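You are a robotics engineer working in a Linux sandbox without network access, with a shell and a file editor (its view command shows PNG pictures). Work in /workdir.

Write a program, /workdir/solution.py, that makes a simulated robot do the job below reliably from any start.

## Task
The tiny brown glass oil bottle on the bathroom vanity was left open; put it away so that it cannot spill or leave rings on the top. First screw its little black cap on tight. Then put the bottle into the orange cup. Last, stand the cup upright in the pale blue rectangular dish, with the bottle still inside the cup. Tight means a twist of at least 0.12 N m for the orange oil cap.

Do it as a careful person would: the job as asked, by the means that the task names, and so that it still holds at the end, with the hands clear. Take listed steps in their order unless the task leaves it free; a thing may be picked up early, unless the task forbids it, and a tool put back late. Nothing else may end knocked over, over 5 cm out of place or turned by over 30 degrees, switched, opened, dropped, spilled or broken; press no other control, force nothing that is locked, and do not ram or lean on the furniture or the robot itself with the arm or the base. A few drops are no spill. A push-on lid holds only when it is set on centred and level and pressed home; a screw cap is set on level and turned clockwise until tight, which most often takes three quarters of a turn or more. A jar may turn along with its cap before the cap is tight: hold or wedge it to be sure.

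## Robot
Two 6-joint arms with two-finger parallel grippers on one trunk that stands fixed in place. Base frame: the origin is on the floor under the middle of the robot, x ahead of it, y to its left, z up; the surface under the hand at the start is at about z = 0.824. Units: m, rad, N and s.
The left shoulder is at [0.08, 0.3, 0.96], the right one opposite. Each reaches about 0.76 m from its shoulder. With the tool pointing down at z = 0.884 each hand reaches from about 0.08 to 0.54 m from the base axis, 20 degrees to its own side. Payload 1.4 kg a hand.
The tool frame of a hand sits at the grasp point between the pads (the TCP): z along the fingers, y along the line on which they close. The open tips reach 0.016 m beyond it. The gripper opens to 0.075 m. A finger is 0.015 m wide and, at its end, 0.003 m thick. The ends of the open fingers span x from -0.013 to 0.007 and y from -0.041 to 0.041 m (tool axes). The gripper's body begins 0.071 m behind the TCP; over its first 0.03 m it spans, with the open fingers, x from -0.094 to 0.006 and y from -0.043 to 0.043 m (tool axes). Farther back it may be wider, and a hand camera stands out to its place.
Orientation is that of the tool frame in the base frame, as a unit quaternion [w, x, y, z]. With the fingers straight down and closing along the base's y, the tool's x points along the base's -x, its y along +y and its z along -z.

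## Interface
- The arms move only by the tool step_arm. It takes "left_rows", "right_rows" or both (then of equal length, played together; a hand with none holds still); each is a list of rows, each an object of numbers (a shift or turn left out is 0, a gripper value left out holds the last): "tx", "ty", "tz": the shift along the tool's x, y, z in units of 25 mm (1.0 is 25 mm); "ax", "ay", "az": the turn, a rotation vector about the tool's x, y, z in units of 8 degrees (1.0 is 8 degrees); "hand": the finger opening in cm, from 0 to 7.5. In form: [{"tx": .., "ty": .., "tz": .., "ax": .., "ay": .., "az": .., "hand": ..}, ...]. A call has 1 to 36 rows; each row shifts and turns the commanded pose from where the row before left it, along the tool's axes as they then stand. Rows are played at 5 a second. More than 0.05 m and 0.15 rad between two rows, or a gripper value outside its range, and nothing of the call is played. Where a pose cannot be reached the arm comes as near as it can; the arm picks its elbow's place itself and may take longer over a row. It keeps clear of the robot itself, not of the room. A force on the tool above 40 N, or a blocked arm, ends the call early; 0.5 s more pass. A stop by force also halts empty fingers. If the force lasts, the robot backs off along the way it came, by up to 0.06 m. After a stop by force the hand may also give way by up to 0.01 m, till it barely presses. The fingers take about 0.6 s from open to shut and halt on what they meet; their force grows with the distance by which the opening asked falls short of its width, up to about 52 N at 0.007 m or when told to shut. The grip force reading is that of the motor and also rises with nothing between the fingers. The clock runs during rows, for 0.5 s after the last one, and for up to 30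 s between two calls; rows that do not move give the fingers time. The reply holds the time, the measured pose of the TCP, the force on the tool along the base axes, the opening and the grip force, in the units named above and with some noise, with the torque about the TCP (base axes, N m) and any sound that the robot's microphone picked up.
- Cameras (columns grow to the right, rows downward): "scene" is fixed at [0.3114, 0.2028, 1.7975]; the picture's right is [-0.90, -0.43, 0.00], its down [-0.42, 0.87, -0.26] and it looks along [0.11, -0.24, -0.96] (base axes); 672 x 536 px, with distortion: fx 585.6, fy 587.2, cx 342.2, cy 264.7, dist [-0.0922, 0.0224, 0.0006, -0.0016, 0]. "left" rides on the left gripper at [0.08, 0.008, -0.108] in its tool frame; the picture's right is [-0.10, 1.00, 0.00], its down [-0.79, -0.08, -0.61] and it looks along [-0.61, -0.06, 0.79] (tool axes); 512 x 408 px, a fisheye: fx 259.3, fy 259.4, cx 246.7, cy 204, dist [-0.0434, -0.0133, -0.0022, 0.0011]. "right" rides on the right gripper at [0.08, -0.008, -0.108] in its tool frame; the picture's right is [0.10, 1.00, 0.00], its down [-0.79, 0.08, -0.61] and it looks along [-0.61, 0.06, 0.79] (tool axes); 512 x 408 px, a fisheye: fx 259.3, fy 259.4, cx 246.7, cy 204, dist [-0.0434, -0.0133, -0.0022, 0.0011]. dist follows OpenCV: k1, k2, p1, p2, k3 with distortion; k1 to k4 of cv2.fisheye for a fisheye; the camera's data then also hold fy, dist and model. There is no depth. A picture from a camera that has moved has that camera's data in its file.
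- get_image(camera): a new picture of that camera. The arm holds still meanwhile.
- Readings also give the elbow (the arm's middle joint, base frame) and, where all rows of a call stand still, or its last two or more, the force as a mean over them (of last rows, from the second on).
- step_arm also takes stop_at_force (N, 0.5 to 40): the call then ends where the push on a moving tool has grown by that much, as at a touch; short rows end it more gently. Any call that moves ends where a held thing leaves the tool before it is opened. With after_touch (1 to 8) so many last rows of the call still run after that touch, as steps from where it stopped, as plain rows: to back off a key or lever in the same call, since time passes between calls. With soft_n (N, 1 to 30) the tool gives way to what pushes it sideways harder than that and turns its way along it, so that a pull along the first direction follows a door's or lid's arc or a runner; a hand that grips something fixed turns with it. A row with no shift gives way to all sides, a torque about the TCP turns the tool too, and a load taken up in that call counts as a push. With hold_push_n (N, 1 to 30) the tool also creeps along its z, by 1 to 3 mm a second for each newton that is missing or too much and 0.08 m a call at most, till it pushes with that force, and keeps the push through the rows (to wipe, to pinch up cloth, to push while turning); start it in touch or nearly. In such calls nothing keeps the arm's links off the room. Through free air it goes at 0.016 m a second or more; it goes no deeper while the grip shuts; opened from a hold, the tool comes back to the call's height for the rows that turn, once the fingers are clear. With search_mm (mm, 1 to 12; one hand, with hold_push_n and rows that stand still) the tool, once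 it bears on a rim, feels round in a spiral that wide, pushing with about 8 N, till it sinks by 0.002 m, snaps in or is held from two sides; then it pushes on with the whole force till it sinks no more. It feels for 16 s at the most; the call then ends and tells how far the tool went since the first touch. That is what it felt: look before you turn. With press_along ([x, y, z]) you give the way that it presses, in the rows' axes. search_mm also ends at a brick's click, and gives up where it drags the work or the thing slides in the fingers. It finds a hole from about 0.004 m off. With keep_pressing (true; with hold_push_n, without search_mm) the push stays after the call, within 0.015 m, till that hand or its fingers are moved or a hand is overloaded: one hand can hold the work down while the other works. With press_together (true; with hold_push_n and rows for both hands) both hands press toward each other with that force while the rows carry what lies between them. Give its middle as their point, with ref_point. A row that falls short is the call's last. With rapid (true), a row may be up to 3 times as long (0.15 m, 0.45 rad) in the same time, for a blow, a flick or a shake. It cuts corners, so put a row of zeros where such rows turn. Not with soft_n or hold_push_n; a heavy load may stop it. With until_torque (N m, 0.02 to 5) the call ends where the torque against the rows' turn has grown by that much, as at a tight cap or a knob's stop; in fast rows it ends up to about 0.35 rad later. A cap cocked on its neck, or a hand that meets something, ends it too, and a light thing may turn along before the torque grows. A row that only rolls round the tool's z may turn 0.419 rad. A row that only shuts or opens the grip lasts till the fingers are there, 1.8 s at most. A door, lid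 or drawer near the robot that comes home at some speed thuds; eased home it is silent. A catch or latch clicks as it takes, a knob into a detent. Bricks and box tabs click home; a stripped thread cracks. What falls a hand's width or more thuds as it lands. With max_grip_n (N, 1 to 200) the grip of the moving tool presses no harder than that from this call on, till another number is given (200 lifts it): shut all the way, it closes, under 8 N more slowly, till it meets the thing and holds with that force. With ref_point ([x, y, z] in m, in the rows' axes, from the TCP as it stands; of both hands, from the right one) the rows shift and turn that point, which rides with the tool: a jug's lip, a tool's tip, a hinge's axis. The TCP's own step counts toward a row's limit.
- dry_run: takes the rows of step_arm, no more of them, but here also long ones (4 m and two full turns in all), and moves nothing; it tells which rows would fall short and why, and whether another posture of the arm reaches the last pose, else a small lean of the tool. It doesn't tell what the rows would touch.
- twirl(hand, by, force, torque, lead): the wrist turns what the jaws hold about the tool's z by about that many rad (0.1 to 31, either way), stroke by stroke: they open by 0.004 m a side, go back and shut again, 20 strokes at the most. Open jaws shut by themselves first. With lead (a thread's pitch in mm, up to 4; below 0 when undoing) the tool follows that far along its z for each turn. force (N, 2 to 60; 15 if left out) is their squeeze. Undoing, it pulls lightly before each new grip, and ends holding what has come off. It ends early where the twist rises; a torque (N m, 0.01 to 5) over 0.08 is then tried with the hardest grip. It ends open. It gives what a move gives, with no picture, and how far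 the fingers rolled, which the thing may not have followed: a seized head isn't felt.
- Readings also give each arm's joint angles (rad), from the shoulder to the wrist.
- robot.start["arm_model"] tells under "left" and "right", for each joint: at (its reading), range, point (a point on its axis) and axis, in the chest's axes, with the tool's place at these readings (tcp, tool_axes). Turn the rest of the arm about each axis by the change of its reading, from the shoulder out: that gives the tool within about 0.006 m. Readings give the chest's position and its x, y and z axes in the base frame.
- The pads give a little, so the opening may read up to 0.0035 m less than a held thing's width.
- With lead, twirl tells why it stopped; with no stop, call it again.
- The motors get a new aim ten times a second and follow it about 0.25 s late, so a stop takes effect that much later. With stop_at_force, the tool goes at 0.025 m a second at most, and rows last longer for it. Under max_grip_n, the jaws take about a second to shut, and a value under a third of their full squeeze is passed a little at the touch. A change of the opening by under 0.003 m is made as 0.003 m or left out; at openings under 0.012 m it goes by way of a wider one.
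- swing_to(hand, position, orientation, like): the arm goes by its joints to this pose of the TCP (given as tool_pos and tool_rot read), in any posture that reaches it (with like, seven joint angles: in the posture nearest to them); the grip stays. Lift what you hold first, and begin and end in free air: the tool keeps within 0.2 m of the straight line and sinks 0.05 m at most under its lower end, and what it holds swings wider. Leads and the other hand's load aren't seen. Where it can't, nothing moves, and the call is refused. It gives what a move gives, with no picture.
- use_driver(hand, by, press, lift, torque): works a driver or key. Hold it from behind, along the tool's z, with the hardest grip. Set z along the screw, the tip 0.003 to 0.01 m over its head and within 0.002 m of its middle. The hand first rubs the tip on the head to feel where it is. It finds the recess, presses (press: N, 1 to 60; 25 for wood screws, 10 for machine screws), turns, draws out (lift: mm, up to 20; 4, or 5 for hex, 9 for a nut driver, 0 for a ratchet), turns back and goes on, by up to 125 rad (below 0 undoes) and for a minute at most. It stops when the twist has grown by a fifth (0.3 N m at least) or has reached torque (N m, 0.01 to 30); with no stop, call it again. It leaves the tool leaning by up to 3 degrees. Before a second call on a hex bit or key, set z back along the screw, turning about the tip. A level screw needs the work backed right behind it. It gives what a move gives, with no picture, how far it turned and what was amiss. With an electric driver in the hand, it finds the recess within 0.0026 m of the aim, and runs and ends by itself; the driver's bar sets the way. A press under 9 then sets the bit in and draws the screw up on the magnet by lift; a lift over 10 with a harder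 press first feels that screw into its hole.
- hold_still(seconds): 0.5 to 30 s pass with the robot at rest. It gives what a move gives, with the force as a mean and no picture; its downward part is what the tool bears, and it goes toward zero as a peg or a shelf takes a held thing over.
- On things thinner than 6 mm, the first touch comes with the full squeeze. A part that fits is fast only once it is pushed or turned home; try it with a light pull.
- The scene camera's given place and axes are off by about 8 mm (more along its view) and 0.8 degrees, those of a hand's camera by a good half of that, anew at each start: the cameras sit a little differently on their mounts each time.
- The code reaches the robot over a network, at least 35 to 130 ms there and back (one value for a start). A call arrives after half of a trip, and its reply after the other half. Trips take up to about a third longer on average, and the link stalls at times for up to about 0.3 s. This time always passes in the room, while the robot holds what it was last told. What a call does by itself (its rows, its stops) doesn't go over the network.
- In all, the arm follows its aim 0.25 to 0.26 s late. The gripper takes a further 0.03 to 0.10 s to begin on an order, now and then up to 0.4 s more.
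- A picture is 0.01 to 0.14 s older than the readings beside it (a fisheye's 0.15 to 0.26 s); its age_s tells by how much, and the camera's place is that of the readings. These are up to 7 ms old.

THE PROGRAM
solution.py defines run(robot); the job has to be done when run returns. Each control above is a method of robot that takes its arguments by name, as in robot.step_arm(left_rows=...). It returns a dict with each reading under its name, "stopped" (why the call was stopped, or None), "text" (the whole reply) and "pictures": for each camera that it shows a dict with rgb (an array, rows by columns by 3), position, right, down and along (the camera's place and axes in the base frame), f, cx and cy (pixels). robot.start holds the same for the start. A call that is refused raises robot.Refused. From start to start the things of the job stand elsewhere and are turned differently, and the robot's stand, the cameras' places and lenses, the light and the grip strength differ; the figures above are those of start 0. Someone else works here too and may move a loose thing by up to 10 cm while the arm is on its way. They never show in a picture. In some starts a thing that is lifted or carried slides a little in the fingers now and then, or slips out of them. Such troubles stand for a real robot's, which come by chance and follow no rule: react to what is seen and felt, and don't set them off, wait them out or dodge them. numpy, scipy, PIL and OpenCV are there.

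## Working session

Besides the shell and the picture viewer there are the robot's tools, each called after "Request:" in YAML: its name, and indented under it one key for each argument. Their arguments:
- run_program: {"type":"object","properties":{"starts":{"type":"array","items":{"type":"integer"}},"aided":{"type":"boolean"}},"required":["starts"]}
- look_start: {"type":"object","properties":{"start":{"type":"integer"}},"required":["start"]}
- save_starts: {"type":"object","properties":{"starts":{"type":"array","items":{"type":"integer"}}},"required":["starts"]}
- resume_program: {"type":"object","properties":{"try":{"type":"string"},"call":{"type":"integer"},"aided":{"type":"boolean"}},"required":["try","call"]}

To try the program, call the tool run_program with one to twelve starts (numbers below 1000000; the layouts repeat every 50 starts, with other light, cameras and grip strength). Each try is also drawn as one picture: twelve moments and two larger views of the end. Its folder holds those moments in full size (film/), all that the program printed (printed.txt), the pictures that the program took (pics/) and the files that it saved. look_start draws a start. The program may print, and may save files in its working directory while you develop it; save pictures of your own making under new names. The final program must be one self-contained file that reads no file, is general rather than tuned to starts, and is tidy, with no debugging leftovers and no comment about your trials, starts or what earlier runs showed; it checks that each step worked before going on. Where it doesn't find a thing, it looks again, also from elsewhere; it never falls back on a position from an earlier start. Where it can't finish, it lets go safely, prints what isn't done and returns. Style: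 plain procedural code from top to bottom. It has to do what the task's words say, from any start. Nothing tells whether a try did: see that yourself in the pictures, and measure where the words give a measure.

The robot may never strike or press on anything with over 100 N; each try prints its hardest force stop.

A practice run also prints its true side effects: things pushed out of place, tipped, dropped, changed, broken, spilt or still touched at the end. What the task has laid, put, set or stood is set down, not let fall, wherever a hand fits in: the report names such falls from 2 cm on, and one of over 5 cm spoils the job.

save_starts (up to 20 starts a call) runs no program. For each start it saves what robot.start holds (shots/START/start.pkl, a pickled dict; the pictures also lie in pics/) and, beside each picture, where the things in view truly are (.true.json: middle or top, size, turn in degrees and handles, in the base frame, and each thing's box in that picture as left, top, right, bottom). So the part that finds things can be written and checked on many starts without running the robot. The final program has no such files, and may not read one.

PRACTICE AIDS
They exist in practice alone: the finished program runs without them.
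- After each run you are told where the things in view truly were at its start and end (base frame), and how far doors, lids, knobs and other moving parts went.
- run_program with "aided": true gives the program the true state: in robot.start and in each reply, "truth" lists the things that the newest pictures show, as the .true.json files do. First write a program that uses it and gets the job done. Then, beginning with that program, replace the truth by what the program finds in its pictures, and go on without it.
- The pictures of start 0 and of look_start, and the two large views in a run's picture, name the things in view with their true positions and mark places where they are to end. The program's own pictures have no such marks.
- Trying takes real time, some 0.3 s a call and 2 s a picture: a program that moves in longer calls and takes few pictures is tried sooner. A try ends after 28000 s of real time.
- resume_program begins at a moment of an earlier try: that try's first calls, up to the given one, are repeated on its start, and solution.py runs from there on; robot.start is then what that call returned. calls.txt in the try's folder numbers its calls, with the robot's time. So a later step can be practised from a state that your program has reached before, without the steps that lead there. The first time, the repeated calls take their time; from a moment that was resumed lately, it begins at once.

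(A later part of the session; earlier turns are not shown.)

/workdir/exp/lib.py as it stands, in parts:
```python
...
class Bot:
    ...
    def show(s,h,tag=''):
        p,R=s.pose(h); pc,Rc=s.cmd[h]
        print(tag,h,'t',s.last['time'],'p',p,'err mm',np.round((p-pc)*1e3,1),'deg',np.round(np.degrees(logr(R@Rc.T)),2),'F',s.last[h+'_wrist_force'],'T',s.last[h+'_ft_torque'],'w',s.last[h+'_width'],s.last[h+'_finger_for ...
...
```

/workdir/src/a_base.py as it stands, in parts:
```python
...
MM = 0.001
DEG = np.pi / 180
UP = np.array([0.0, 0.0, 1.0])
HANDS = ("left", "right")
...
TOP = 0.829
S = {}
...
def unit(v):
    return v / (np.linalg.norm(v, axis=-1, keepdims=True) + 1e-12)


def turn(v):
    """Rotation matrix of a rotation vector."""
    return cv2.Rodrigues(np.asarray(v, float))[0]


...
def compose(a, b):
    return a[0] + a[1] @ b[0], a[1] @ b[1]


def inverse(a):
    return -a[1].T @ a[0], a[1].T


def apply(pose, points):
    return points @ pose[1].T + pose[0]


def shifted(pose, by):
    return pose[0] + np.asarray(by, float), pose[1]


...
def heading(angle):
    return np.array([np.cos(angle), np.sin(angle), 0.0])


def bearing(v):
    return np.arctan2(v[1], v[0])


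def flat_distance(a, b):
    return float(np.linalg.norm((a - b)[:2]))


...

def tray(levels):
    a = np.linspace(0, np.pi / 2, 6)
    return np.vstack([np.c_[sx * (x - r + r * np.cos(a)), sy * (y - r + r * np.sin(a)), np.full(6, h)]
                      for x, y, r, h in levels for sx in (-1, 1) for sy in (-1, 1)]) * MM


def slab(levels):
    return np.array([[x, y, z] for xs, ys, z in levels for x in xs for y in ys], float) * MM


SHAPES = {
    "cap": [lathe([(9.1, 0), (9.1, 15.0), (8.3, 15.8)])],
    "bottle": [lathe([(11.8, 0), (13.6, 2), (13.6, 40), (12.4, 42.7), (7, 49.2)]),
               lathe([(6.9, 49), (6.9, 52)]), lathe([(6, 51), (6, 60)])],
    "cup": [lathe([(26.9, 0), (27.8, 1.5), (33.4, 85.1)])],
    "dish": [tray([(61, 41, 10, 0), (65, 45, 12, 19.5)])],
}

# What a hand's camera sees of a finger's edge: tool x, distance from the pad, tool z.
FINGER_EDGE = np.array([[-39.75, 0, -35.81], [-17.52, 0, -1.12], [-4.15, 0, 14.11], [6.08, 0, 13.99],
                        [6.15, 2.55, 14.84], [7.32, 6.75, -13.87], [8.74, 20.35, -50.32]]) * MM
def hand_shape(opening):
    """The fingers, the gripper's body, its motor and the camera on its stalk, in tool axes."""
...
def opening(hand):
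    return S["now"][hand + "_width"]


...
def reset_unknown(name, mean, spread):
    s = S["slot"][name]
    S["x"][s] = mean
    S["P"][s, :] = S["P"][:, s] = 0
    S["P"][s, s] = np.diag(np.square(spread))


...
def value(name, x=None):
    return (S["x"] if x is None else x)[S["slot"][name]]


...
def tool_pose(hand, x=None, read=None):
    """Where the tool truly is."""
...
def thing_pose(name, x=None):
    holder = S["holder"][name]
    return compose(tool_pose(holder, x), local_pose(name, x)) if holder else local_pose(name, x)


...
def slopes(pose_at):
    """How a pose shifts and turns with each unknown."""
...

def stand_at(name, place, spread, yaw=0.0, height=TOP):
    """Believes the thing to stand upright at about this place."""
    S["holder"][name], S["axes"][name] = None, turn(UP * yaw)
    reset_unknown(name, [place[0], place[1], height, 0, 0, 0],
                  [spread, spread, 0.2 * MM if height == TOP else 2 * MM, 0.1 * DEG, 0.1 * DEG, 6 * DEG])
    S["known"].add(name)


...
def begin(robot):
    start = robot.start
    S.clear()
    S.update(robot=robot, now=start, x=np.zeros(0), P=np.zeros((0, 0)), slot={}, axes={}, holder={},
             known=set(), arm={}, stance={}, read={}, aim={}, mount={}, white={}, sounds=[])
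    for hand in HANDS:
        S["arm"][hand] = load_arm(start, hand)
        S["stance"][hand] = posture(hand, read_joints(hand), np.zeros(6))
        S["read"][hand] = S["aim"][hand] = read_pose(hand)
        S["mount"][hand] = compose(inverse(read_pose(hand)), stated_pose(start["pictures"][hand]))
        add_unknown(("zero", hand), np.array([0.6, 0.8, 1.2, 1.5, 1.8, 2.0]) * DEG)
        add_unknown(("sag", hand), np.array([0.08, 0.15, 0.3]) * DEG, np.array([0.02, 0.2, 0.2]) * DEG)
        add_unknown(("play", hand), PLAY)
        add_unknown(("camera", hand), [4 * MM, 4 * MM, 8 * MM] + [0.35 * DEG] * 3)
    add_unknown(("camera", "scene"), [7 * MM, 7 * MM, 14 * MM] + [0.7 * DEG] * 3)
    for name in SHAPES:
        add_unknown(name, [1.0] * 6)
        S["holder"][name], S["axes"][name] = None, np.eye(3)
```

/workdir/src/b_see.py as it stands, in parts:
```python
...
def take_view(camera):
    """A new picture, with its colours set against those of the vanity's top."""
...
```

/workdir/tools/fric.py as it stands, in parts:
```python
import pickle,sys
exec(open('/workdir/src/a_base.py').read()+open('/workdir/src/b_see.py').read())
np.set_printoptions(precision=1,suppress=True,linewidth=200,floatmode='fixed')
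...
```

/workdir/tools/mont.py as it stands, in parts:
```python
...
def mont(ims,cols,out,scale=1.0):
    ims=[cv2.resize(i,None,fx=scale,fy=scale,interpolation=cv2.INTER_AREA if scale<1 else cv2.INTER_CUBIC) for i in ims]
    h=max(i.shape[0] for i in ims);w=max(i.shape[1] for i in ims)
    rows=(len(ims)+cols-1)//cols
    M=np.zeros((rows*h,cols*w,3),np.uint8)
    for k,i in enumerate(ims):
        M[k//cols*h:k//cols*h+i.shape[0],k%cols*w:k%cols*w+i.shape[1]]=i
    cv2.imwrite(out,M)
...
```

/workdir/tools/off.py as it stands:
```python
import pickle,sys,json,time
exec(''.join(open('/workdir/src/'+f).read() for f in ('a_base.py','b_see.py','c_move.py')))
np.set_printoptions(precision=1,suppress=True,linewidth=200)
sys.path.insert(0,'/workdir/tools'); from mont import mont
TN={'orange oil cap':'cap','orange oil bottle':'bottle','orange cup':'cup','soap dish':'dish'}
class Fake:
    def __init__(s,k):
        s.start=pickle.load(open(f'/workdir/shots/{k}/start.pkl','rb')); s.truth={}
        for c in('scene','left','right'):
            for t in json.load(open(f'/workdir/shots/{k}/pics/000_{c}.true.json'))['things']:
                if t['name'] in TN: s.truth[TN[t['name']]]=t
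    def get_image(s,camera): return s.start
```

View /tmp/m.png

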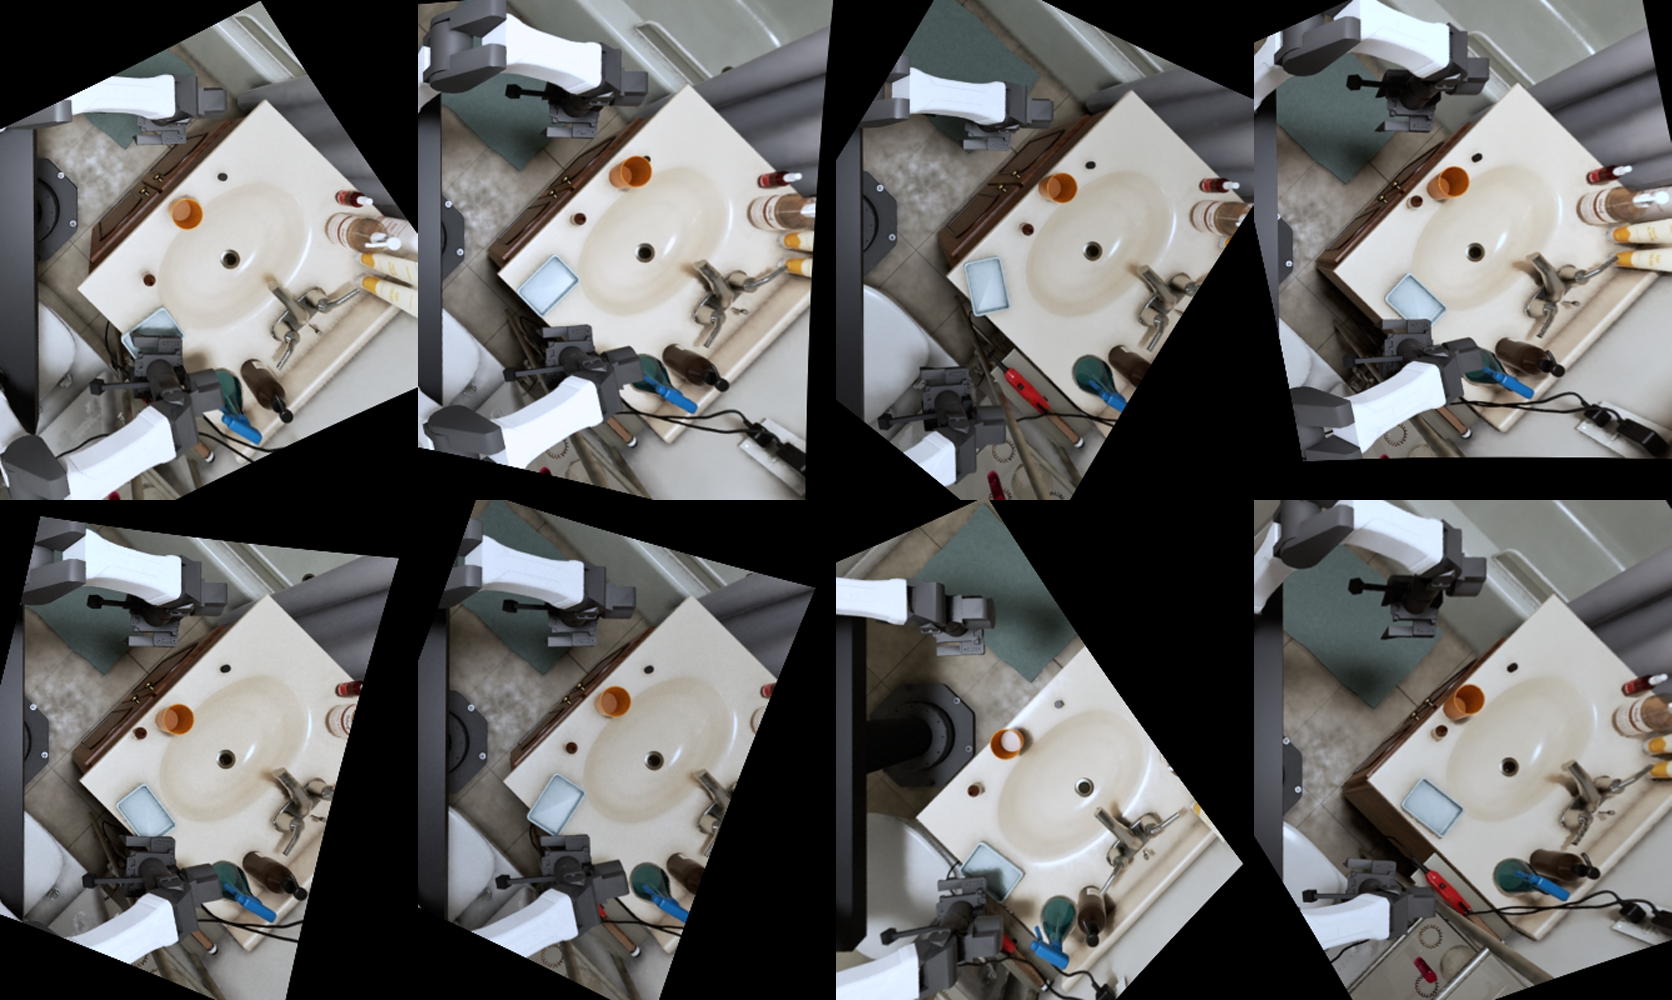

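```bash
cd /workdir; python3 - <<'E'
import cv2,sys
sys.path.insert(0,'tools'); from mont import mont
a=cv2.imread('runs/005_start12/o001.jpg')[270:460,760:1000]
b=cv2.imread('runs/005_start12/o017.jpg')[100:300,20:320]
c=cv2.imread('runs/005_start12/o016.jpg')[240:400,110:430]
d=cv2.imread('runs/005_start12/o005.jpg')
d=cv2.resize(d,None,fx=.35,fy=.35,interpolation=cv2.INTER_AREA)
mont([a,b,c,d],2,'/tmp/m.png',2.4)
E
```

```text
(no output)
```

View /tmp/m.png

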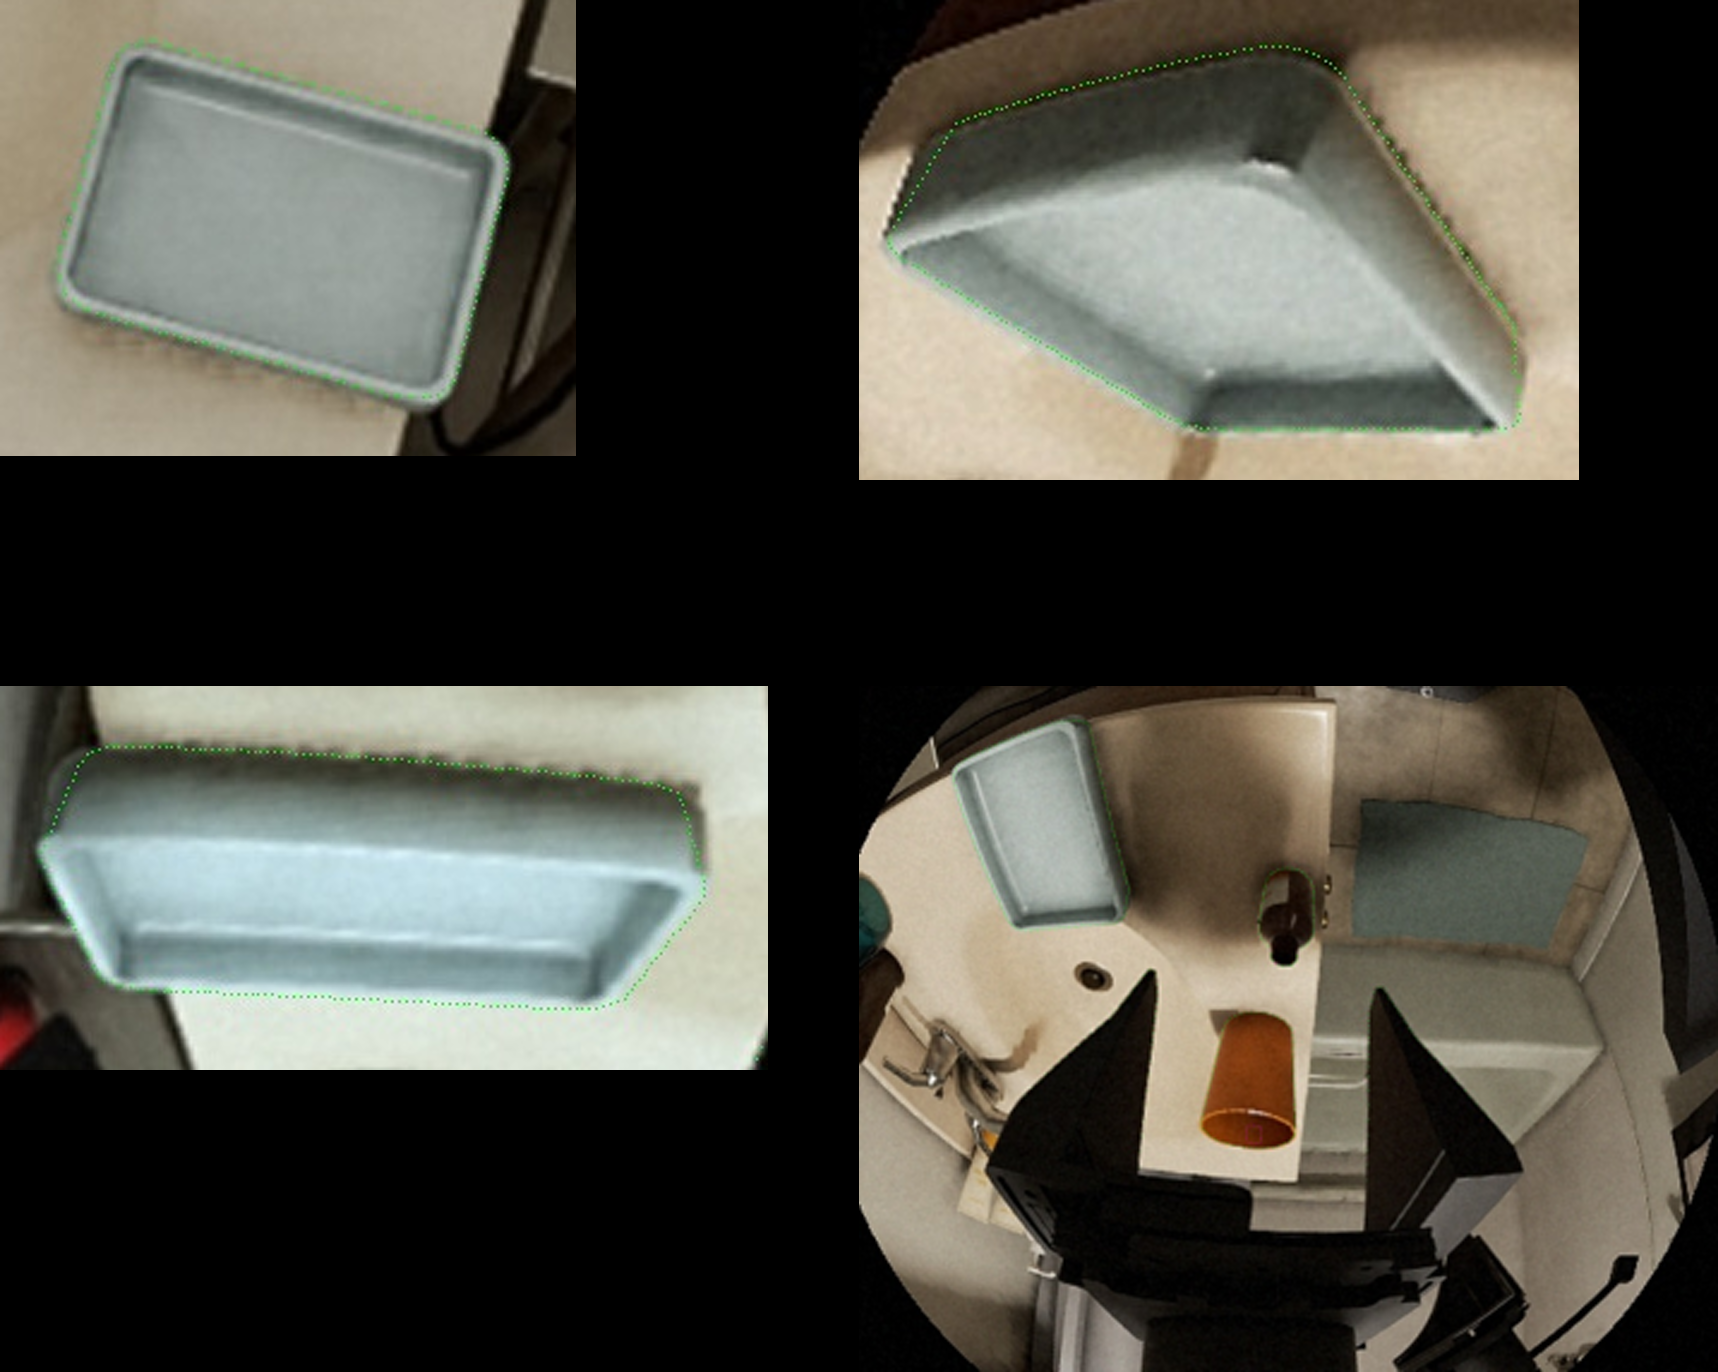

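```bash
cd /workdir; cat > /tmp/t.py <<'E'
exec(open('/workdir/tools/off.py').read())
ims=[]
for k in range(30):
    r=Fake(k); begin(r); v=take_view('scene'); T={t['name']:t for t in json.load(open(f'/workdir/shots/{k}/pics/000_scene.true.json'))['things']}
    row=[]
    for n in('orange oil cap','orange oil bottle'):
        if n not in T: row.append(np.zeros((48,48,3),np.uint8)); continue
        b=T[n]['box']; x,y=(b[0]+b[2])//2,(b[1]+b[3])//2
        row.append(cv2.getRectSubPix(np.clip(v['colour'],0,255).astype(np.uint8)[...,::-1].copy(),(48,48),(x,y)))
    im=cv2.resize(np.hstack(row),None,fx=3,fy=3,interpolation=cv2.INTER_CUBIC); cv2.putText(im,str(k),(3,14),0,.5,(255,0,0),1); ims.append(im)
mont(ims,5,'/tmp/m.png',1)
E
python3 /tmp/t.py
```

```text
(no output)
```

View /tmp/m.png

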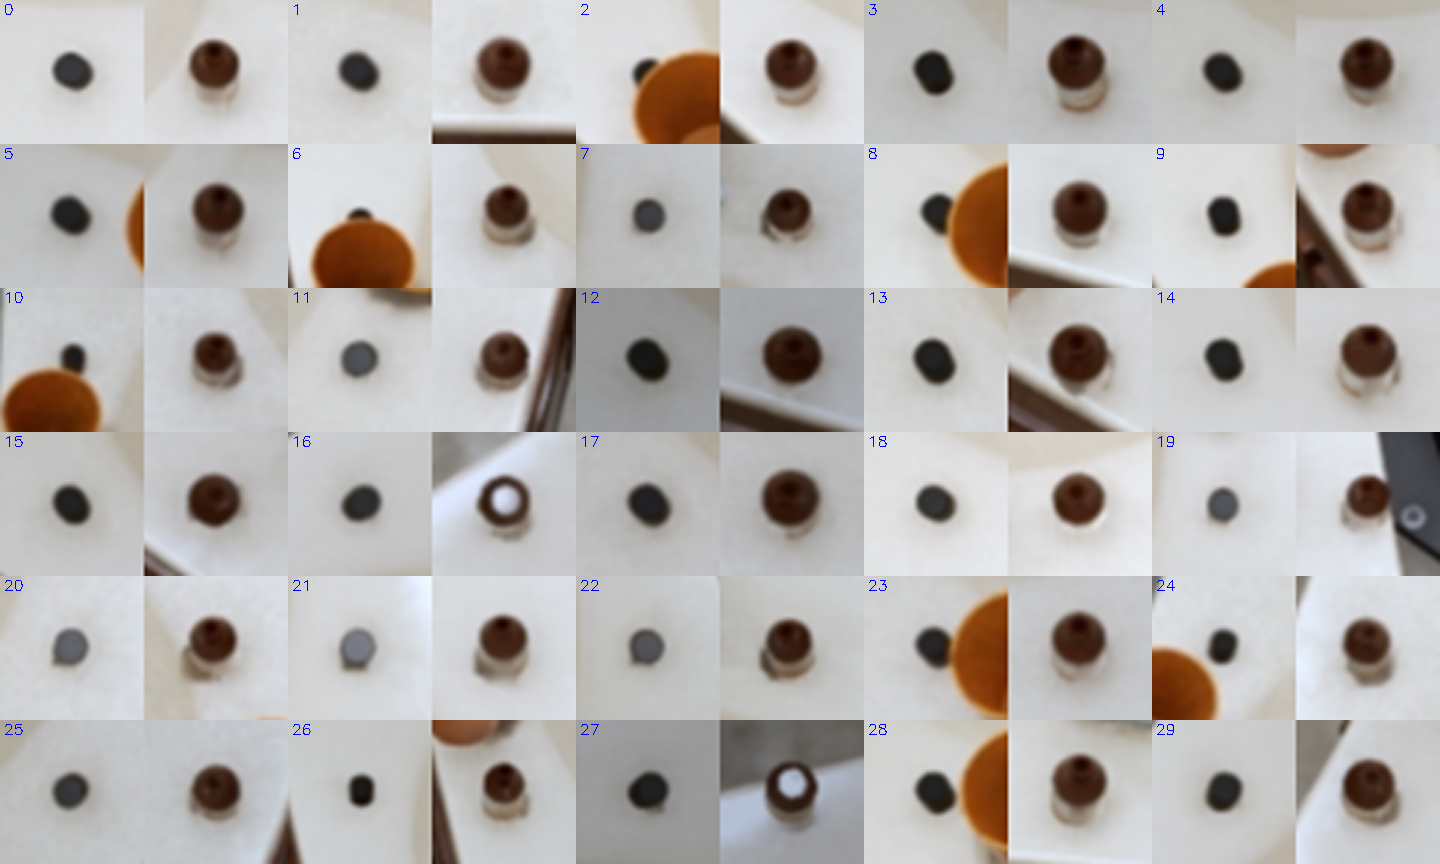

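```bash
cd /workdir; mkdir -p old; cp -r src old/src_a; python3 - <<'E'
p='src/a_base.py'; s=open(p).read()
a=s.index('def tray(levels):'); b=s.index('def slab(levels):')
s=s[:a]+s[b:]
s=s.replace('''    "dish": [tray([(61, 41, 10, 0), (65, 45, 12, 19.5)])],
}
''','''}
RADIUS = {name: max(part[:, 0].max() for part in parts) for name, parts in SHAPES.items()}
HEIGHT = {name: max(part[:, 2].max() for part in parts) for name, parts in SHAPES.items()}
DISH = np.array([65, 45, 20]) * MM
LABEL_TOP = 37 * MM
''')
s=s.replace('''def stand_at(name, place, spread, yaw=0.0, height=TOP):
    """Believes the thing to stand upright at about this place."""
    S["holder"][name], S["axes"][name] = None, turn(UP * yaw)
    reset_unknown(name, [place[0], place[1], height, 0, 0, 0],
                  [spread, spread, 0.2 * MM if height == TOP else 2 * MM, 0.1 * DEG, 0.1 * DEG, 6 * DEG])
''','''def stand_at(name, place, spread, height=TOP):
    """Believes the thing to stand upright at about this place."""
    S["holder"][name], S["axes"][name] = None, np.eye(3)
    reset_unknown(name, [place[0], place[1], height, 0, 0, 0],
                  [spread, spread, 0.2 * MM if height == TOP else 2 * MM] + [0.1 * DEG] * 3)
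''')
s=s.replace("white={}, sounds=[])","white={}, rays={}, vanity=None, dish=None)")
open(p,'w').write(s)
E
cat > src/b_see.py <<'E'
# ---------------------------------------------------------------- cameras

def stated_pose(picture):
    axes = np.array([picture["right"], picture["down"], picture["along"]]).T
    return np.array(picture["position"]), Rotation.from_matrix(axes).as_matrix()


def camera_pose(view, x=None):
    name = view["camera"]
    v = value(("camera", name), x)
    pose = compose(tool_pose(name, x), S["mount"][name]) if name in HANDS else stated_pose(view)
    return compose(pose, (v[:3], turn(v[3:])))


def bend(angle, k):
    a2 = angle * angle
    return angle * (1 + a2 * (k[0] + a2 * (k[1] + a2 * (k[2] + a2 * k[3]))))


def project(view, camera, points):
    """Pixels of points given in the frame in which the camera has this pose."""
    v, k = (points - camera[0]) @ camera[1], view["dist"]
    if view["model"] == "fisheye":
        r = np.hypot(v[..., 0], v[..., 1]) + 1e-12
        scale = bend(np.minimum(np.arctan2(r, v[..., 2]), 1.7), k) / r
        u, w = v[..., 0] * scale, v[..., 1] * scale
    else:
        depth = np.maximum(v[..., 2], 0.02)
        a, b = v[..., 0] / depth, v[..., 1] / depth
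        r2 = np.minimum(a * a + b * b, 1.5)
        scale = 1 + r2 * (k[0] + r2 * (k[1] + r2 * k[4]))
        u = a * scale + 2 * k[2] * a * b + k[3] * (r2 + 2 * a * a)
        w = b * scale + k[2] * (r2 + 2 * b * b) + 2 * k[3] * a * b
    return np.stack([view["f"] * u + view["cx"], view["fy"] * w + view["cy"]], -1)


def fisheye_rays(view):
    """The line of sight of each pixel, in the camera's axes."""
    if view["camera"] not in S["rays"]:
        rows, columns = np.indices(view["lit"].shape)
        u, w = (columns - view["cx"]) / view["f"], (rows - view["cy"]) / view["fy"]
        r, angles = np.hypot(u, w) + 1e-9, np.linspace(0, 1.5, 100)
        angle = np.interp(r, bend(angles, view["dist"]), angles)
        S["rays"][view["camera"]] = np.stack([u / r * np.sin(angle), w / r * np.sin(angle), np.cos(angle)], -1)
    return S["rays"][view["camera"]]


def take_view(camera):
    """A new picture, with its colours set against those of the vanity's top."""
    view = dict(S["robot"].get_image(camera=camera)["pictures"][camera], camera=camera)
    if camera in HANDS:
        S["read"][camera] = compose(stated_pose(view), inverse(S["mount"][camera]))
    view["raw"] = np.asarray(view["rgb"], np.float32)
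    view["lit"] = cv2.erode((cv2.blur(view["raw"].max(2), (5, 5)) > 4).astype(np.uint8), np.ones((7, 7), np.uint8),
                            borderType=cv2.BORDER_CONSTANT, borderValue=0) > 0
    if camera not in S["white"]:
        S["white"][camera] = top_colour(view)
    view["colour"] = cv2.GaussianBlur(view["raw"], (0, 0), 0.6) / S["white"][camera]
    return view


def top_colour(view):
    """The tint of the bright, warm pixels, which are mostly the vanity's top."""
    pixels = cv2.blur(view["raw"], (5, 5))[::3, ::3].reshape(-1, 3)
    pixels = pixels[(pixels.max(1) < 250) & (pixels[:, 0] > 1.04 * pixels[:, 2])]
    level = pixels.mean(1)
    colour = np.median(pixels[level > np.percentile(level, 80)], axis=0)
    return colour / colour.mean()


def sample(image, pixels):
    at = [pixels[..., 1], pixels[..., 0]]
    if image.ndim == 2:
        return map_coordinates(image, at, order=0)
    return np.stack([map_coordinates(image[..., c], at, order=1, mode="nearest") for c in range(3)], -1)


def ramp(v, low, high):
    return np.clip((v - low) / (high - low), 0, 1)


def likeness(name, colour):
    """How much a colour looks like that of this thing, from 0 to 1."""
    logs = np.log(colour + 10)
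    red, yellow, level = logs[..., 0] - logs[..., 1], logs[..., 1] - logs[..., 2], colour.max(-1)
    if name == "cup":
        return ramp(red, 0.15, 0.3) * ramp(yellow, 0.2, 0.4) * ramp(level, 35, 65)
    if name == "dish":
        return ramp(-red, 0.03, 0.08) * ramp(-red - yellow, 0.08, 0.16) * ramp(level, 30, 60)
    if name == "bottle":
        return ramp(-level, -150, -110) * ramp(red, -0.1, 0.05)
    return ramp(-level, -180, -140) * ramp(-red, -0.35, -0.15)


def contrast(name, inside, outside):
    """How much these colours on either side of an edge look like the outline of this thing."""
    if name == "cup":
        return likeness(name, inside) * (1 - likeness(name, outside))
    darker = np.log(outside.max(-1) + 10) - np.log(inside.max(-1) + 10)
    return likeness(name, inside) * ramp(darker, 0.15, 0.5)


# ---------------------------------------------------------------- outlines

def part_outline(corners, eye, step):
    """Points round the outline of a convex part seen from eye, and the way it runs at each."""
    forward = unit(corners.mean(0) - eye)
    across = unit(np.cross(forward, np.eye(3)[np.argmin(np.abs(forward))]))
    v = (corners - eye) @ np.array([across, np.cross(forward, across), forward]).T
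    flat = v[:, :2] / np.maximum(v[:, 2:], 0.05 * np.linalg.norm(v, axis=1, keepdims=True))
    order = cv2.convexHull((flat * 1000).astype(np.float32), clockwise=False, returnPoints=False)[:, 0]
    order = np.r_[order, order[0]]
    lengths = np.arccos(np.clip((unit(v[order[1:]]) * unit(v[order[:-1]])).sum(1), -1, 1)) + 1e-9
    run = np.r_[0, np.cumsum(lengths)]
    at = np.linspace(0, run[-1], int(np.clip(run[-1] / step, 16, 240)), endpoint=False)
    points = np.stack([np.interp(at, run, corners[order, i]) for i in range(3)], 1)
    return points, unit(np.roll(points, -1, 0) - np.roll(points, 1, 0))


def pixels_and_normals(view, camera, points, ways):
    pixels = project(view, camera, points)
    run = unit(project(view, camera, points + ways * 1e-4) - pixels)
    return pixels, np.stack([run[..., 1], -run[..., 0]], -1)


def shape_outline(view, camera, parts):
    """The outline of a shape in its own frame, in which the camera has this pose."""
    outlines = [part_outline(part, camera[0], 1.5 / view["f"]) for part in parts]
    if len(parts) > 1:
        polygons = [project(view, camera, points).astype(np.float32) for points, _ in outlines]
        for i, (points, ways) in enumerate(outlines):
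            free = [all(cv2.pointPolygonTest(other, (float(u), float(v)), True) < -0.5
                        for j, other in enumerate(polygons) if j != i) for u, v in polygons[i]]
            outlines[i] = points[free], ways[free]
    return np.vstack([o[0] for o in outlines]), np.vstack([o[1] for o in outlines])


def finger_outline(hand):
    points, ways = [], []
    for side in (-1, 1):
        edge = (FINGER_EDGE + [0, opening(hand) / 2, 0]) * [1, side, 1]
        for a, b, n in zip(edge, edge[1:], (8, 10, 3, 2, 14, 14)):
            points += [a + (b - a) * (i + 0.5) / n for i in range(n)]
            ways += [unit(b - a) * side] * n
    return np.array(points), np.array(ways)


def outline_of(view, name, camera, most=1000):
    """Points on the outline, the way it runs there and how far each can be trusted."""
    points, ways = finger_outline(view["camera"]) if name == "fingers" else shape_outline(view, camera, SHAPES[name])
    keep = slice(None, None, max(1, len(points) // most))
    trust = np.where((points[:, 2] < LABEL_TOP) & (name == "bottle"), 0.2, 1.0)
    return points[keep], ways[keep], trust[keep]


def paint(view, camera, parts):
    mask = np.zeros(view["lit"].shape, np.uint8)
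    for part in parts:
        if ((part - camera[0]) @ camera[1][:, 2]).max() > 0.01:
            pixels = project(view, camera, part_outline(part, camera[0], 0.02)[0])
            cv2.fillPoly(mask, [np.round(np.clip(pixels, -2000, 2000)).astype(np.int32)], 1)
    return mask


def grown(mask, by):
    return cv2.dilate(mask, cv2.getStructuringElement(cv2.MORPH_ELLIPSE, (2 * by + 1, 2 * by + 1))) > 0


def covered(view, x=None):
    """The pixels that the hands cover, or the vanity's edge for a camera that hangs below it."""
    camera, mask = camera_pose(view, x), ~view["lit"]
    for hand in HANDS:
        own = hand == view["camera"]
        parts = hand_shape(opening(hand))[:8 if own else None]
        mask = mask | grown(paint(view, compose(inverse(tool_pose(hand, x)), camera), parts), 2 if own else 4)
    below = TOP + 4 * MM - camera[0][2]
    if below > 0:
        eye, axes = compose(inverse(S["vanity"]), camera)
        rays = fisheye_rays(view) @ axes.T
        crossing = eye[:2] + rays[..., :2] * below / np.maximum(rays[..., 2:], 1e-3)
        mask = mask | (rays[..., 2] < 0) | (crossing.min(-1) > -4 * MM)
    return mask


def clear_pixels(view, name, x=None, cover=None):
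    """Where the outline of this thing, or of the fingers, can show."""
    camera = camera_pose(view, x)
    hidden = ~view["lit"] if name == "fingers" else covered(view, x) if cover is None else cover
    for other in S["known"] - {name}:
        pose = thing_pose(other, x)
        if other == "cup" and name in S["known"]:
            place = thing_pose(name, x)[0]
            if flat_distance(place, camera[0]) < flat_distance(pose[0], camera[0]) - RADIUS["cup"]:
                continue
        hidden = hidden | grown(paint(view, compose(inverse(pose), camera), SHAPES[other]), 2)
    return (~hidden).astype(np.uint8)


def seen_from(view, name, x=None):
    """The camera's pose in the frame of a thing, or in that of its own tool for the fingers."""
    frame = tool_pose(view["camera"], x) if name == "fingers" else thing_pose(name, x)
    return compose(inverse(frame), camera_pose(view, x))


def pixel_slopes(view, camera, points):
    """How the pixels of these points move as the camera shifts and turns."""
    pixels = project(view, camera, points)
    return np.stack([(project(view, (camera[0] + e[:3], turn(e[3:]) @ camera[1]), points) - pixels) / 1e-6
                     for e in np.eye(6) * 1e-6], -1)


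def outline_score(view, name, pixels, normals, trust, clear, least_visible=0.3):
    """The share of the visible outline that the picture bears out."""
    gap = normals * (2.5 if name == "cup" else 1.8)
    weight = sample(clear, pixels) * trust
    fits = contrast(name, sample(view["colour"], pixels - gap), sample(view["colour"], pixels + gap))
    return (fits * weight).sum(-1) / np.maximum(weight.sum(-1), least_visible * trust.sum())


def find_edges(view, name, pixels, normals, reach):
    """How far along each normal the thing's edge lies, and how sure that is."""
    steps = np.arange(-reach - 2, reach + 2.01, 0.5)
    along = pixels[:, None] + normals[:, None] * steps[:, None]
    raw, colour = sample(view["raw"], along), sample(view["colour"], along)
    slope = np.linalg.norm(raw[:, 2:] - raw[:, :-2], axis=2)
    fits = contrast(name, colour[:, :-8], colour[:, 8:])
    best = np.argmax(slope[:, 3:-3] * fits * np.exp(-0.5 * (steps[4:-4] / reach) ** 2), axis=1)
    rows = np.arange(len(best))
    near = best[:, None] + np.arange(7)
    peak = slope[rows, best + 3]
    weights = np.maximum(slope[rows[:, None], near] - 0.3 * peak[:, None], 0) + 1e-9
    return (weights * steps[near + 1]).sum(1) / weights.sum(1), fits[rows, best] * ramp(peak, 4, 25)


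def rough_match(view, name, J, x, P):
    """Slides the outline over the picture, as far as it is in doubt, and pulls x to the best fit."""
    camera, clear = seen_from(view, name, x), clear_pixels(view, name, x)
    points, ways, trust = outline_of(view, name, camera, 60)
    pixels, normals = pixels_and_normals(view, camera, points, ways)
    moves = pixel_slopes(view, camera, points) @ J
    middle = pixels - pixels.mean(0)
    H = np.vstack([moves.mean(0), np.einsum("ij,ijk->k", middle, moves) / (middle ** 2).sum()])
    spread = np.sqrt(np.diag(H @ P @ H.T))
    size = np.sqrt((middle ** 2).sum(1).mean())
    spans = np.minimum(3.5 * spread * [1, 1, size] + [3, 3, 0], [60, 60, 0.25 * size])
    grids = [np.arange(-(span // 1.5), span // 1.5 + 1) * 1.5 for span in spans]
    tries = np.stack(np.meshgrid(*grids), -1).reshape(-1, 3) / [1, 1, size]
    scores = np.concatenate([outline_score(view, name, pixels + part[:, None, :2] + middle * part[:, None, 2:],
                                           normals, trust, clear)
                             for part in np.array_split(tries, len(tries) // 3000 + 1)])
    scores -= 0.006 * ((tries / (spread + [1, 1, 1 / size])) ** 2).sum(1)
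    if scores.max() < 0.25:
        return x, P
    gain = P @ H.T @ np.linalg.inv(H @ P @ H.T + np.diag([1.0, 1.0, 2 / size ** 2]))
    return x + gain @ tries[np.argmax(scores)], P - gain @ H @ P


def fit_outlines(view, names, J):
    """The belief that best explains the edges of these things; how well each fits, and how much of it shows."""
    x, P, n = S["x"], S["P"], len(S["x"])
    for name in names:
        x, P = rough_match(view, name, J[name], x, P)
    slack = np.tile([0.25, 0.2, 0.2], len(names))
    prior = np.diag(np.r_[np.zeros(n), slack ** -2.0])
    prior[:n, :n] = np.linalg.inv(S["P"])
    state, mean = np.r_[x, 0 * slack], np.r_[S["x"], 0 * slack]
    for reach in (4, 3, 2, 2):
        cover = covered(view, state[:n])
        rows, offsets, weights, shares = [], [], [], []
        for i, name in enumerate(names):
            camera = seen_from(view, name, state[:n])
            points, ways, trust = outline_of(view, name, camera)
            pixels, normals = pixels_and_normals(view, camera, points, ways)
            visible = trust * sample(clear_pixels(view, name, state[:n], cover), pixels)
            offset, sure = find_edges(view, name, pixels, normals, reach)
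            A = np.zeros((len(points), len(state)))
            A[:, :n] = np.einsum("ij,ijk->ik", normals, pixel_slopes(view, camera, points)) @ J[name]
            A[:, n + 3 * i:n + 3 * i + 3] = np.c_[np.ones(len(points)), normals]
            rows.append(A)
            offsets.append(offset - A[:, n:] @ state[n:])
            weights.append(visible * sure ** 2 * min(0.5, 40 / len(points)) / 0.35 ** 2)
            shares.append((visible / trust.sum(), sure))
        A, offset, weight = np.vstack(rows), np.concatenate(offsets), np.concatenate(weights)
        step = np.zeros(len(state))
        for tolerance in (0.6, 0.4, 0.3, 0.3, 0.3):
            w = weight / (1 + ((offset - A @ step) / (tolerance * reach)) ** 2) ** 2
            information = prior + A.T @ (A * w[:, None])
            step = np.linalg.solve(information, A.T @ (w * offset) - prior @ (state - mean))
        state = state + step
    fits = {}
    for name, A, offset, (visible, sure) in zip(names, rows, offsets, shares):
        good = visible * (sure > 0.3) * (np.abs(offset - A @ step) < 1.0)
        fits[name] = good.sum() / (visible.sum() + 1e-9), visible.sum()
    return state[:n], np.linalg.inv(information)[:n, :n], fits


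LEAST_FIT = {"fingers": 0.3, "cup": 0.5, "bottle": 0.4, "cap": 0.55}


def share_in_view(view, name):
    camera = seen_from(view, name)
    points, _, trust = outline_of(view, name, camera)
    return np.average(sample(clear_pixels(view, name), project(view, camera, points)), weights=trust)


def study(view):
    """Corrects the belief by one picture. For each thing in view it tells whether it is where it was thought."""
    names = ["fingers"] if view["camera"] in HANDS else []
    names += [name for name in ("cup", "bottle", "cap") if name in S["known"] and share_in_view(view, name) > 0.25]
    J = {name: slopes(lambda x: seen_from(view, name, x)) for name in names}
    found = {}
    while names:
        x, P, fits = fit_outlines(view, names, J)
        worst = min(names, key=lambda name: fits[name][0] / LEAST_FIT[name] * (fits[name][1] > 0.2))
        if fits[worst][0] >= LEAST_FIT[worst] and fits[worst][1] > 0.2:
            S["x"], S["P"] = x, (P + P.T) / 2
            break
        if fits[worst][1] > 0.2:
            found[worst] = False
        names.remove(worst)
    found.update({name: True for name in names})
    return found


# ---------------------------------------------------------------- finding things
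# The vanity's frame lies on its near right corner, with x into the top and y along the front edge.

def grid(xs, ys, z=0.0):
    x, y = np.meshgrid(xs, ys, indexing="ij")
    return np.stack([x, y, np.full_like(x, z)], -1)


def best_edge(view, origin, angles, offsets, span):
    """The straight line, given by its normal's bearing and its offset, with the bright top on its far side."""
    level = np.log(view["colour"].max(-1) + 10)
    bright, best = np.percentile(level, 90), (-1, 0, 0)
    for angle in angles:
        frame = origin, turn(UP * angle)
        seen = sample(level, project(view, camera_pose(view), apply(frame, grid(offsets, span))))
        step = (seen[4:] - seen[:-4]) * (seen[:-4] > 0)
        scores = (np.sqrt(ramp(step, 0.1, 1.0)) * ramp(seen[4:], bright - 0.45, bright - 0.25)).mean(1)
        best = max(best, (scores.max(), angle, offsets[2 + np.argmax(scores)]))
    return best


def find_vanity(view):
    ahead = np.array([0.5, 0, TOP])
    offsets, span = np.arange(-0.35, 0.15, 0.003), np.arange(-0.3, 0.3, 0.005)
    _, angle, _ = best_edge(view, ahead, np.arange(-90, 90, 1.5) * DEG, offsets, span)
    _, angle, offset = best_edge(view, ahead, angle + np.arange(-1.5, 1.6, 0.25) * DEG, offsets, span)
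    front = ahead + heading(angle) * offset
    _, side, offset = best_edge(view, front, [angle + np.pi / 2], np.arange(-0.5, 0.1, 0.003), np.arange(-0.3, 0, 0.005))
    S["vanity"] = front + heading(side) * offset, turn(UP * angle)


def on_ledge(points):
    """Whether these points lie over the part of the top that runs round the front and right of the basin."""
    x, y, _ = np.moveaxis(apply(inverse(S["vanity"]), points), -1, 0)
    return (x > 0) & (y > 0) & (y < 0.65) & (x < np.where(y < 0.14, 0.34, 0.16))


def search(view, name):
    """The place on the top where the outline of this thing fits the picture best, and how well."""
    camera, clear = camera_pose(view), clear_pixels(view, name)
    hints = (likeness(name, view["colour"]) > 0.4) * clear
    offsets = grid(np.arange(-14, 15, 2), np.arange(-14, 15, 2)).reshape(-1, 3) * MM @ S["vanity"][1].T
    cells = apply(S["vanity"], grid(np.arange(0.015, 0.35, 0.03), np.arange(0.015, 0.65, 0.03))).reshape(-1, 3)
    best, place = 0.0, None
    for cell in cells[on_ledge(cells)]:
        eye = shifted(camera, -cell)
        if sample(hints, project(view, eye, offsets + UP * 0.7 * HEIGHT[name])).any():
            points, ways, trust = outline_of(view, name, eye, 40)
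            pixels, normals = pixels_and_normals(view, eye, points + offsets[:, None], ways)
            scores = outline_score(view, name, pixels, normals, trust, clear, 0.65)
            if scores.max() > best:
                best, place = scores.max(), cell + offsets[np.argmax(scores)]
    return place, best


def find_dish(view):
    """Lays a rectangle of the dish's size over the blue patch on the top. Tells whether it fits."""
    cell = 3 * MM
    points = apply(S["vanity"], grid(np.arange(-0.1, 0.45, cell), np.arange(-0.1, 0.7, cell), 0.8 * DISH[2]))
    pixels = project(view, camera_pose(view), points)
    clear = sample(clear_pixels(view, "dish"), pixels).astype(np.float32)
    blue = (clear * likeness("dish", sample(view["colour"], pixels))).astype(np.float32)
    around, best = grid(np.arange(-32, 33), np.arange(-32, 33)) * cell, (0, None)
    for angle in np.arange(0, np.pi, 5 * DEG):
        beyond = (np.abs(around @ turn(UP * angle))[..., :2] - DISH[:2]).max(-1)
        inside = ramp(-beyond, -cell / 2, cell / 2)
        rim = (1 - inside) * (beyond < 12 * MM)
        score = (cv2.filter2D(blue, -1, inside / inside.sum()) + 0.5 * cv2.filter2D(1 - clear, -1, inside / inside.sum())
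                 - cv2.filter2D(blue, -1, rim / inside.sum())) * on_ledge(points)
        score *= cv2.filter2D(clear, -1, inside / inside.sum()) > 0.55
        at = np.unravel_index(np.argmax(score), score.shape)
        if score[at] > best[0]:
            best = score[at], (points[at] * [1, 1, 0] + UP * TOP, S["vanity"][1] @ turn(UP * angle))
    if best[0] > 0.55:
        S["dish"] = best[1]
    return best[0]


E
cat > /tmp/t.py <<'E'
exec(open('/workdir/tools/off.py').read())
for k in range(30):
    r=Fake(k); begin(r); v=take_view('scene'); t0=time.time()
    find_vanity(v); V=S['vanity']; out=f"{k:2d} V{(V[0][:2]*1e3).round()} {bearing(V[1][:,0])/DEG:5.1f}"
    for n in('cup','bottle','cap'):
        p,sc=search(v,n); T=r.truth.get(n)
        if p is not None: out+=f" {n} {sc:.2f} {((p-T['centre'])[:2]*1e3).round() if T else '?'}"
        if n=='bottle' and p is not None: out+=f" @{(apply(inverse(V),p)[:2]*1e3).round()}"
        if sc>.5: stand_at(n,p,.03); study(v)
    sc=find_dish(v); T=r.truth['dish']; out+=f" dish {sc:.2f}"
    if S['dish']: out+=f" {((S['dish'][0]-T['centre'])[:2]*1e3).round()} {(bearing(S['dish'][1][:,0])/DEG-T['yaw']+90)%180-90:.0f}"
    print(out.replace('.]',']').replace('. ',' '),f'{time.time()-t0:.1f}s')
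E
python3 /tmp/t.py
```

```text
 0 V[281 -94] -44.8 cup 0.78 [23  4] bottle 0.86 [20  2] @[ 99 141] cap 1.00 [19  9] dish 0.55 [20 15] -12 1.6s
 1 V[260 -86] -44.8 cup 0.83 [ 2 13] bottle 0.86 [ 7 -3] @[43 97] cap 1.00 [13 -4] dish 0.46 1.7s
 2 V[292 -55] -44.5 cup 0.90 [-1 10] bottle 0.85 [5 4] @[ 51 227] cap 0.86 [-125 -391] dish 0.94 [10  2] 2 1.4s
 3 V[336 -93] -45.2 cup 0.91 [5 3] bottle 0.83 [9 4] @[ 51 195] cap 1.00 [18  7] dish 0.94 [16  4] -2 1.9s
 4 V[361 -59] -45.0 cup 0.89 [-5  0] bottle 0.88 [ 7 -3] @[ 63 219] cap 1.00 [ 7 -3] dish 0.95 [10 -5] -2 1.8s
 5 V[307 -65] -44.5 cup 0.85 [11 -5] bottle 0.87 [ 14 -16] @[119  95] cap 1.00 [15 -8] dish 0.78 [ 19 -19] 2 1.7s
 6 V[288 -47] -46.0 cup 1.00 [-1 11] bottle 0.83 [1 8] @[ 99 171] cap 0.70 [-150 -362] dish 0.77 [-11  14] 1 1.3s
 7 V[310 -55] -45.0 cup 1.00 [11  8] bottle 0.95 [7 5] @[103  93] cap 1.00 [11  9] dish 0.83 [10  7] 1 1.3s
 8 V[302 -56] -44.8 cup 0.82 [ 7 11] bottle 0.89 [20  9] @[ 39 165] cap 1.00 [30 15] dish 0.95 [30  6] -1 1.8s
 9 V[290 -49] -44.2 cup 0.85 [-10  15] bottle 0.82 [ 2 15] @[ 29 255] cap 0.99 [11 20] dish 0.88 [13 14] -0 1.5s
10 V[307 -70] -44.5 cup 0.99 [ 6 -7] bottle 0.88 [ 7 -1] @[ 75 135] cap 1.00 [12  4] dish 0.56 [10 15] 8 1.3s
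11 V[292 -64] -46.0 cup 0.92 [ 1 -1] bottle 0.94 [-0 -3] @[ 19 217] cap 1.00 [ 3 -4] dish 0.92 [ 2 -4] -1 1.7s
12 V[296 -83] -45.0 cup 0.80 [  8 -18] bottle 0.93 [  4 -17] @[ 23 113] cap 1.00 [ 5 -8] dish 0.88 [  5 -15] -1 2.1s
13 V[289 -67] -45.2 cup 0.74 [-3 -9] bottle 0.90 [-1 -8] @[ 23 181] cap 1.00 [ 5 -5] dish 0.86 [-0 -7] -2 1.9s
14 V[330 -95] -45.8 cup 0.86 [ 2 -3] bottle 0.81 [  8 -16] @[ 93 121] cap 1.00 [ 13 -16] dish 0.92 [ 11 -19] -1 1.5s
15 V[307 -48] -44.5 cup 0.85 [10 12] bottle 1.00 [15 13] @[ 45 121] cap 1.00 [13 18] dish 0.91 [18 14] 2 1.8s
16 V[301 -78] -44.0 cup 0.72 [ -3 -13] bottle 1.00 [ -1 -10] @[ 25 163] cap 1.00 [-1 -9] dish 0.74 [  2 -15] 0 1.7s
17 V[304 -74] -45.0 cup 0.76 [  9 -12] bottle 0.91 [ 8 -2] @[ 47 177] cap 1.00 [8 1] dish 0.94 [ 4 -4] -3 1.7s
18 V[291 -66] -45.0 cup 0.81 [-8 -4] bottle 0.90 [-8 -4] @[ 65 199] cap 1.00 [-9 -3] dish 0.78 [-10  -9] 2 1.5s
19 V[284 -64] -46.0 cup 0.99 [-11  -7] bottle 0.68 [-12  -7] @[ 19 107] cap 1.00 [-11  -6] dish 0.93 [-15  -9] -2 1.2s
20 V[289 -67] -45.2 cup 0.26 [-10  -9] bottle 0.85 [-3 -2] @[ 85 189] cap 0.99 [-2 -3] dish 0.81 [-7 -1] -1 1.1s
21 V[ 294 -162] -44.2 cup 0.83 [ -7 -24] bottle 0.82 [ -5 -24] @[ 55 157] cap 0.72 [ -5 -18] dish 0.71 [ -6 -27] -1 1.3s
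22 V[294 -65] -44.8 cup 0.93 [-7 -2] bottle 0.90 [-3 -4] @[107 103] cap 1.00 [-7  1] dish 0.80 [-4 -3] 0 1.3s
23 V[284 -52] -45.8 cup 0.80 [-9  4] bottle 0.86 [2 4] @[ 77 155] cap 0.99 [11  7] dish 0.87 [10  3] 1 1.8s
24 V[290 -52] -44.8 cup 0.95 [-7 12] bottle 0.88 [-0 12] @[ 53 113] cap 1.00 [ 2 15] dish 0.71 [ 1 14] -2 1.4s
25 V[313 -51] -44.2 cup 0.97 [11 16] bottle 1.00 [16 14] @[ 41 159] cap 1.00 [13 23] dish 0.79 [16 21] -1 1.3s
26 V[367 -65] -45.2 cup 0.81 [ 1 -6] bottle 0.83 [10 -5] @[ 47 201] cap 1.00 [17  1] dish 0.93 [13 -3] -2 1.3s
27 V[304 -62] -44.8 cup 0.81 [ 5 -0] bottle 0.96 [ 1 -1] @[ 11 173] cap 1.00 [ 1 -3] dish 0.61 [-0 -2] 2 2.0s
28 V[302 -67] -45.2 cup 0.86 [  5 -10] bottle 0.80 [14 -2] @[ 39 119] cap 1.00 [23  1] dish 0.93 [19 -2] -2 1.9s
29 V[ 290 -142] -43.7 cup 0.79 [-11  -3] bottle 0.92 [-20   7] @[ 13 201] cap 1.00 [-21  14] dish 0.76 [-21   4] 1 1.6s
```

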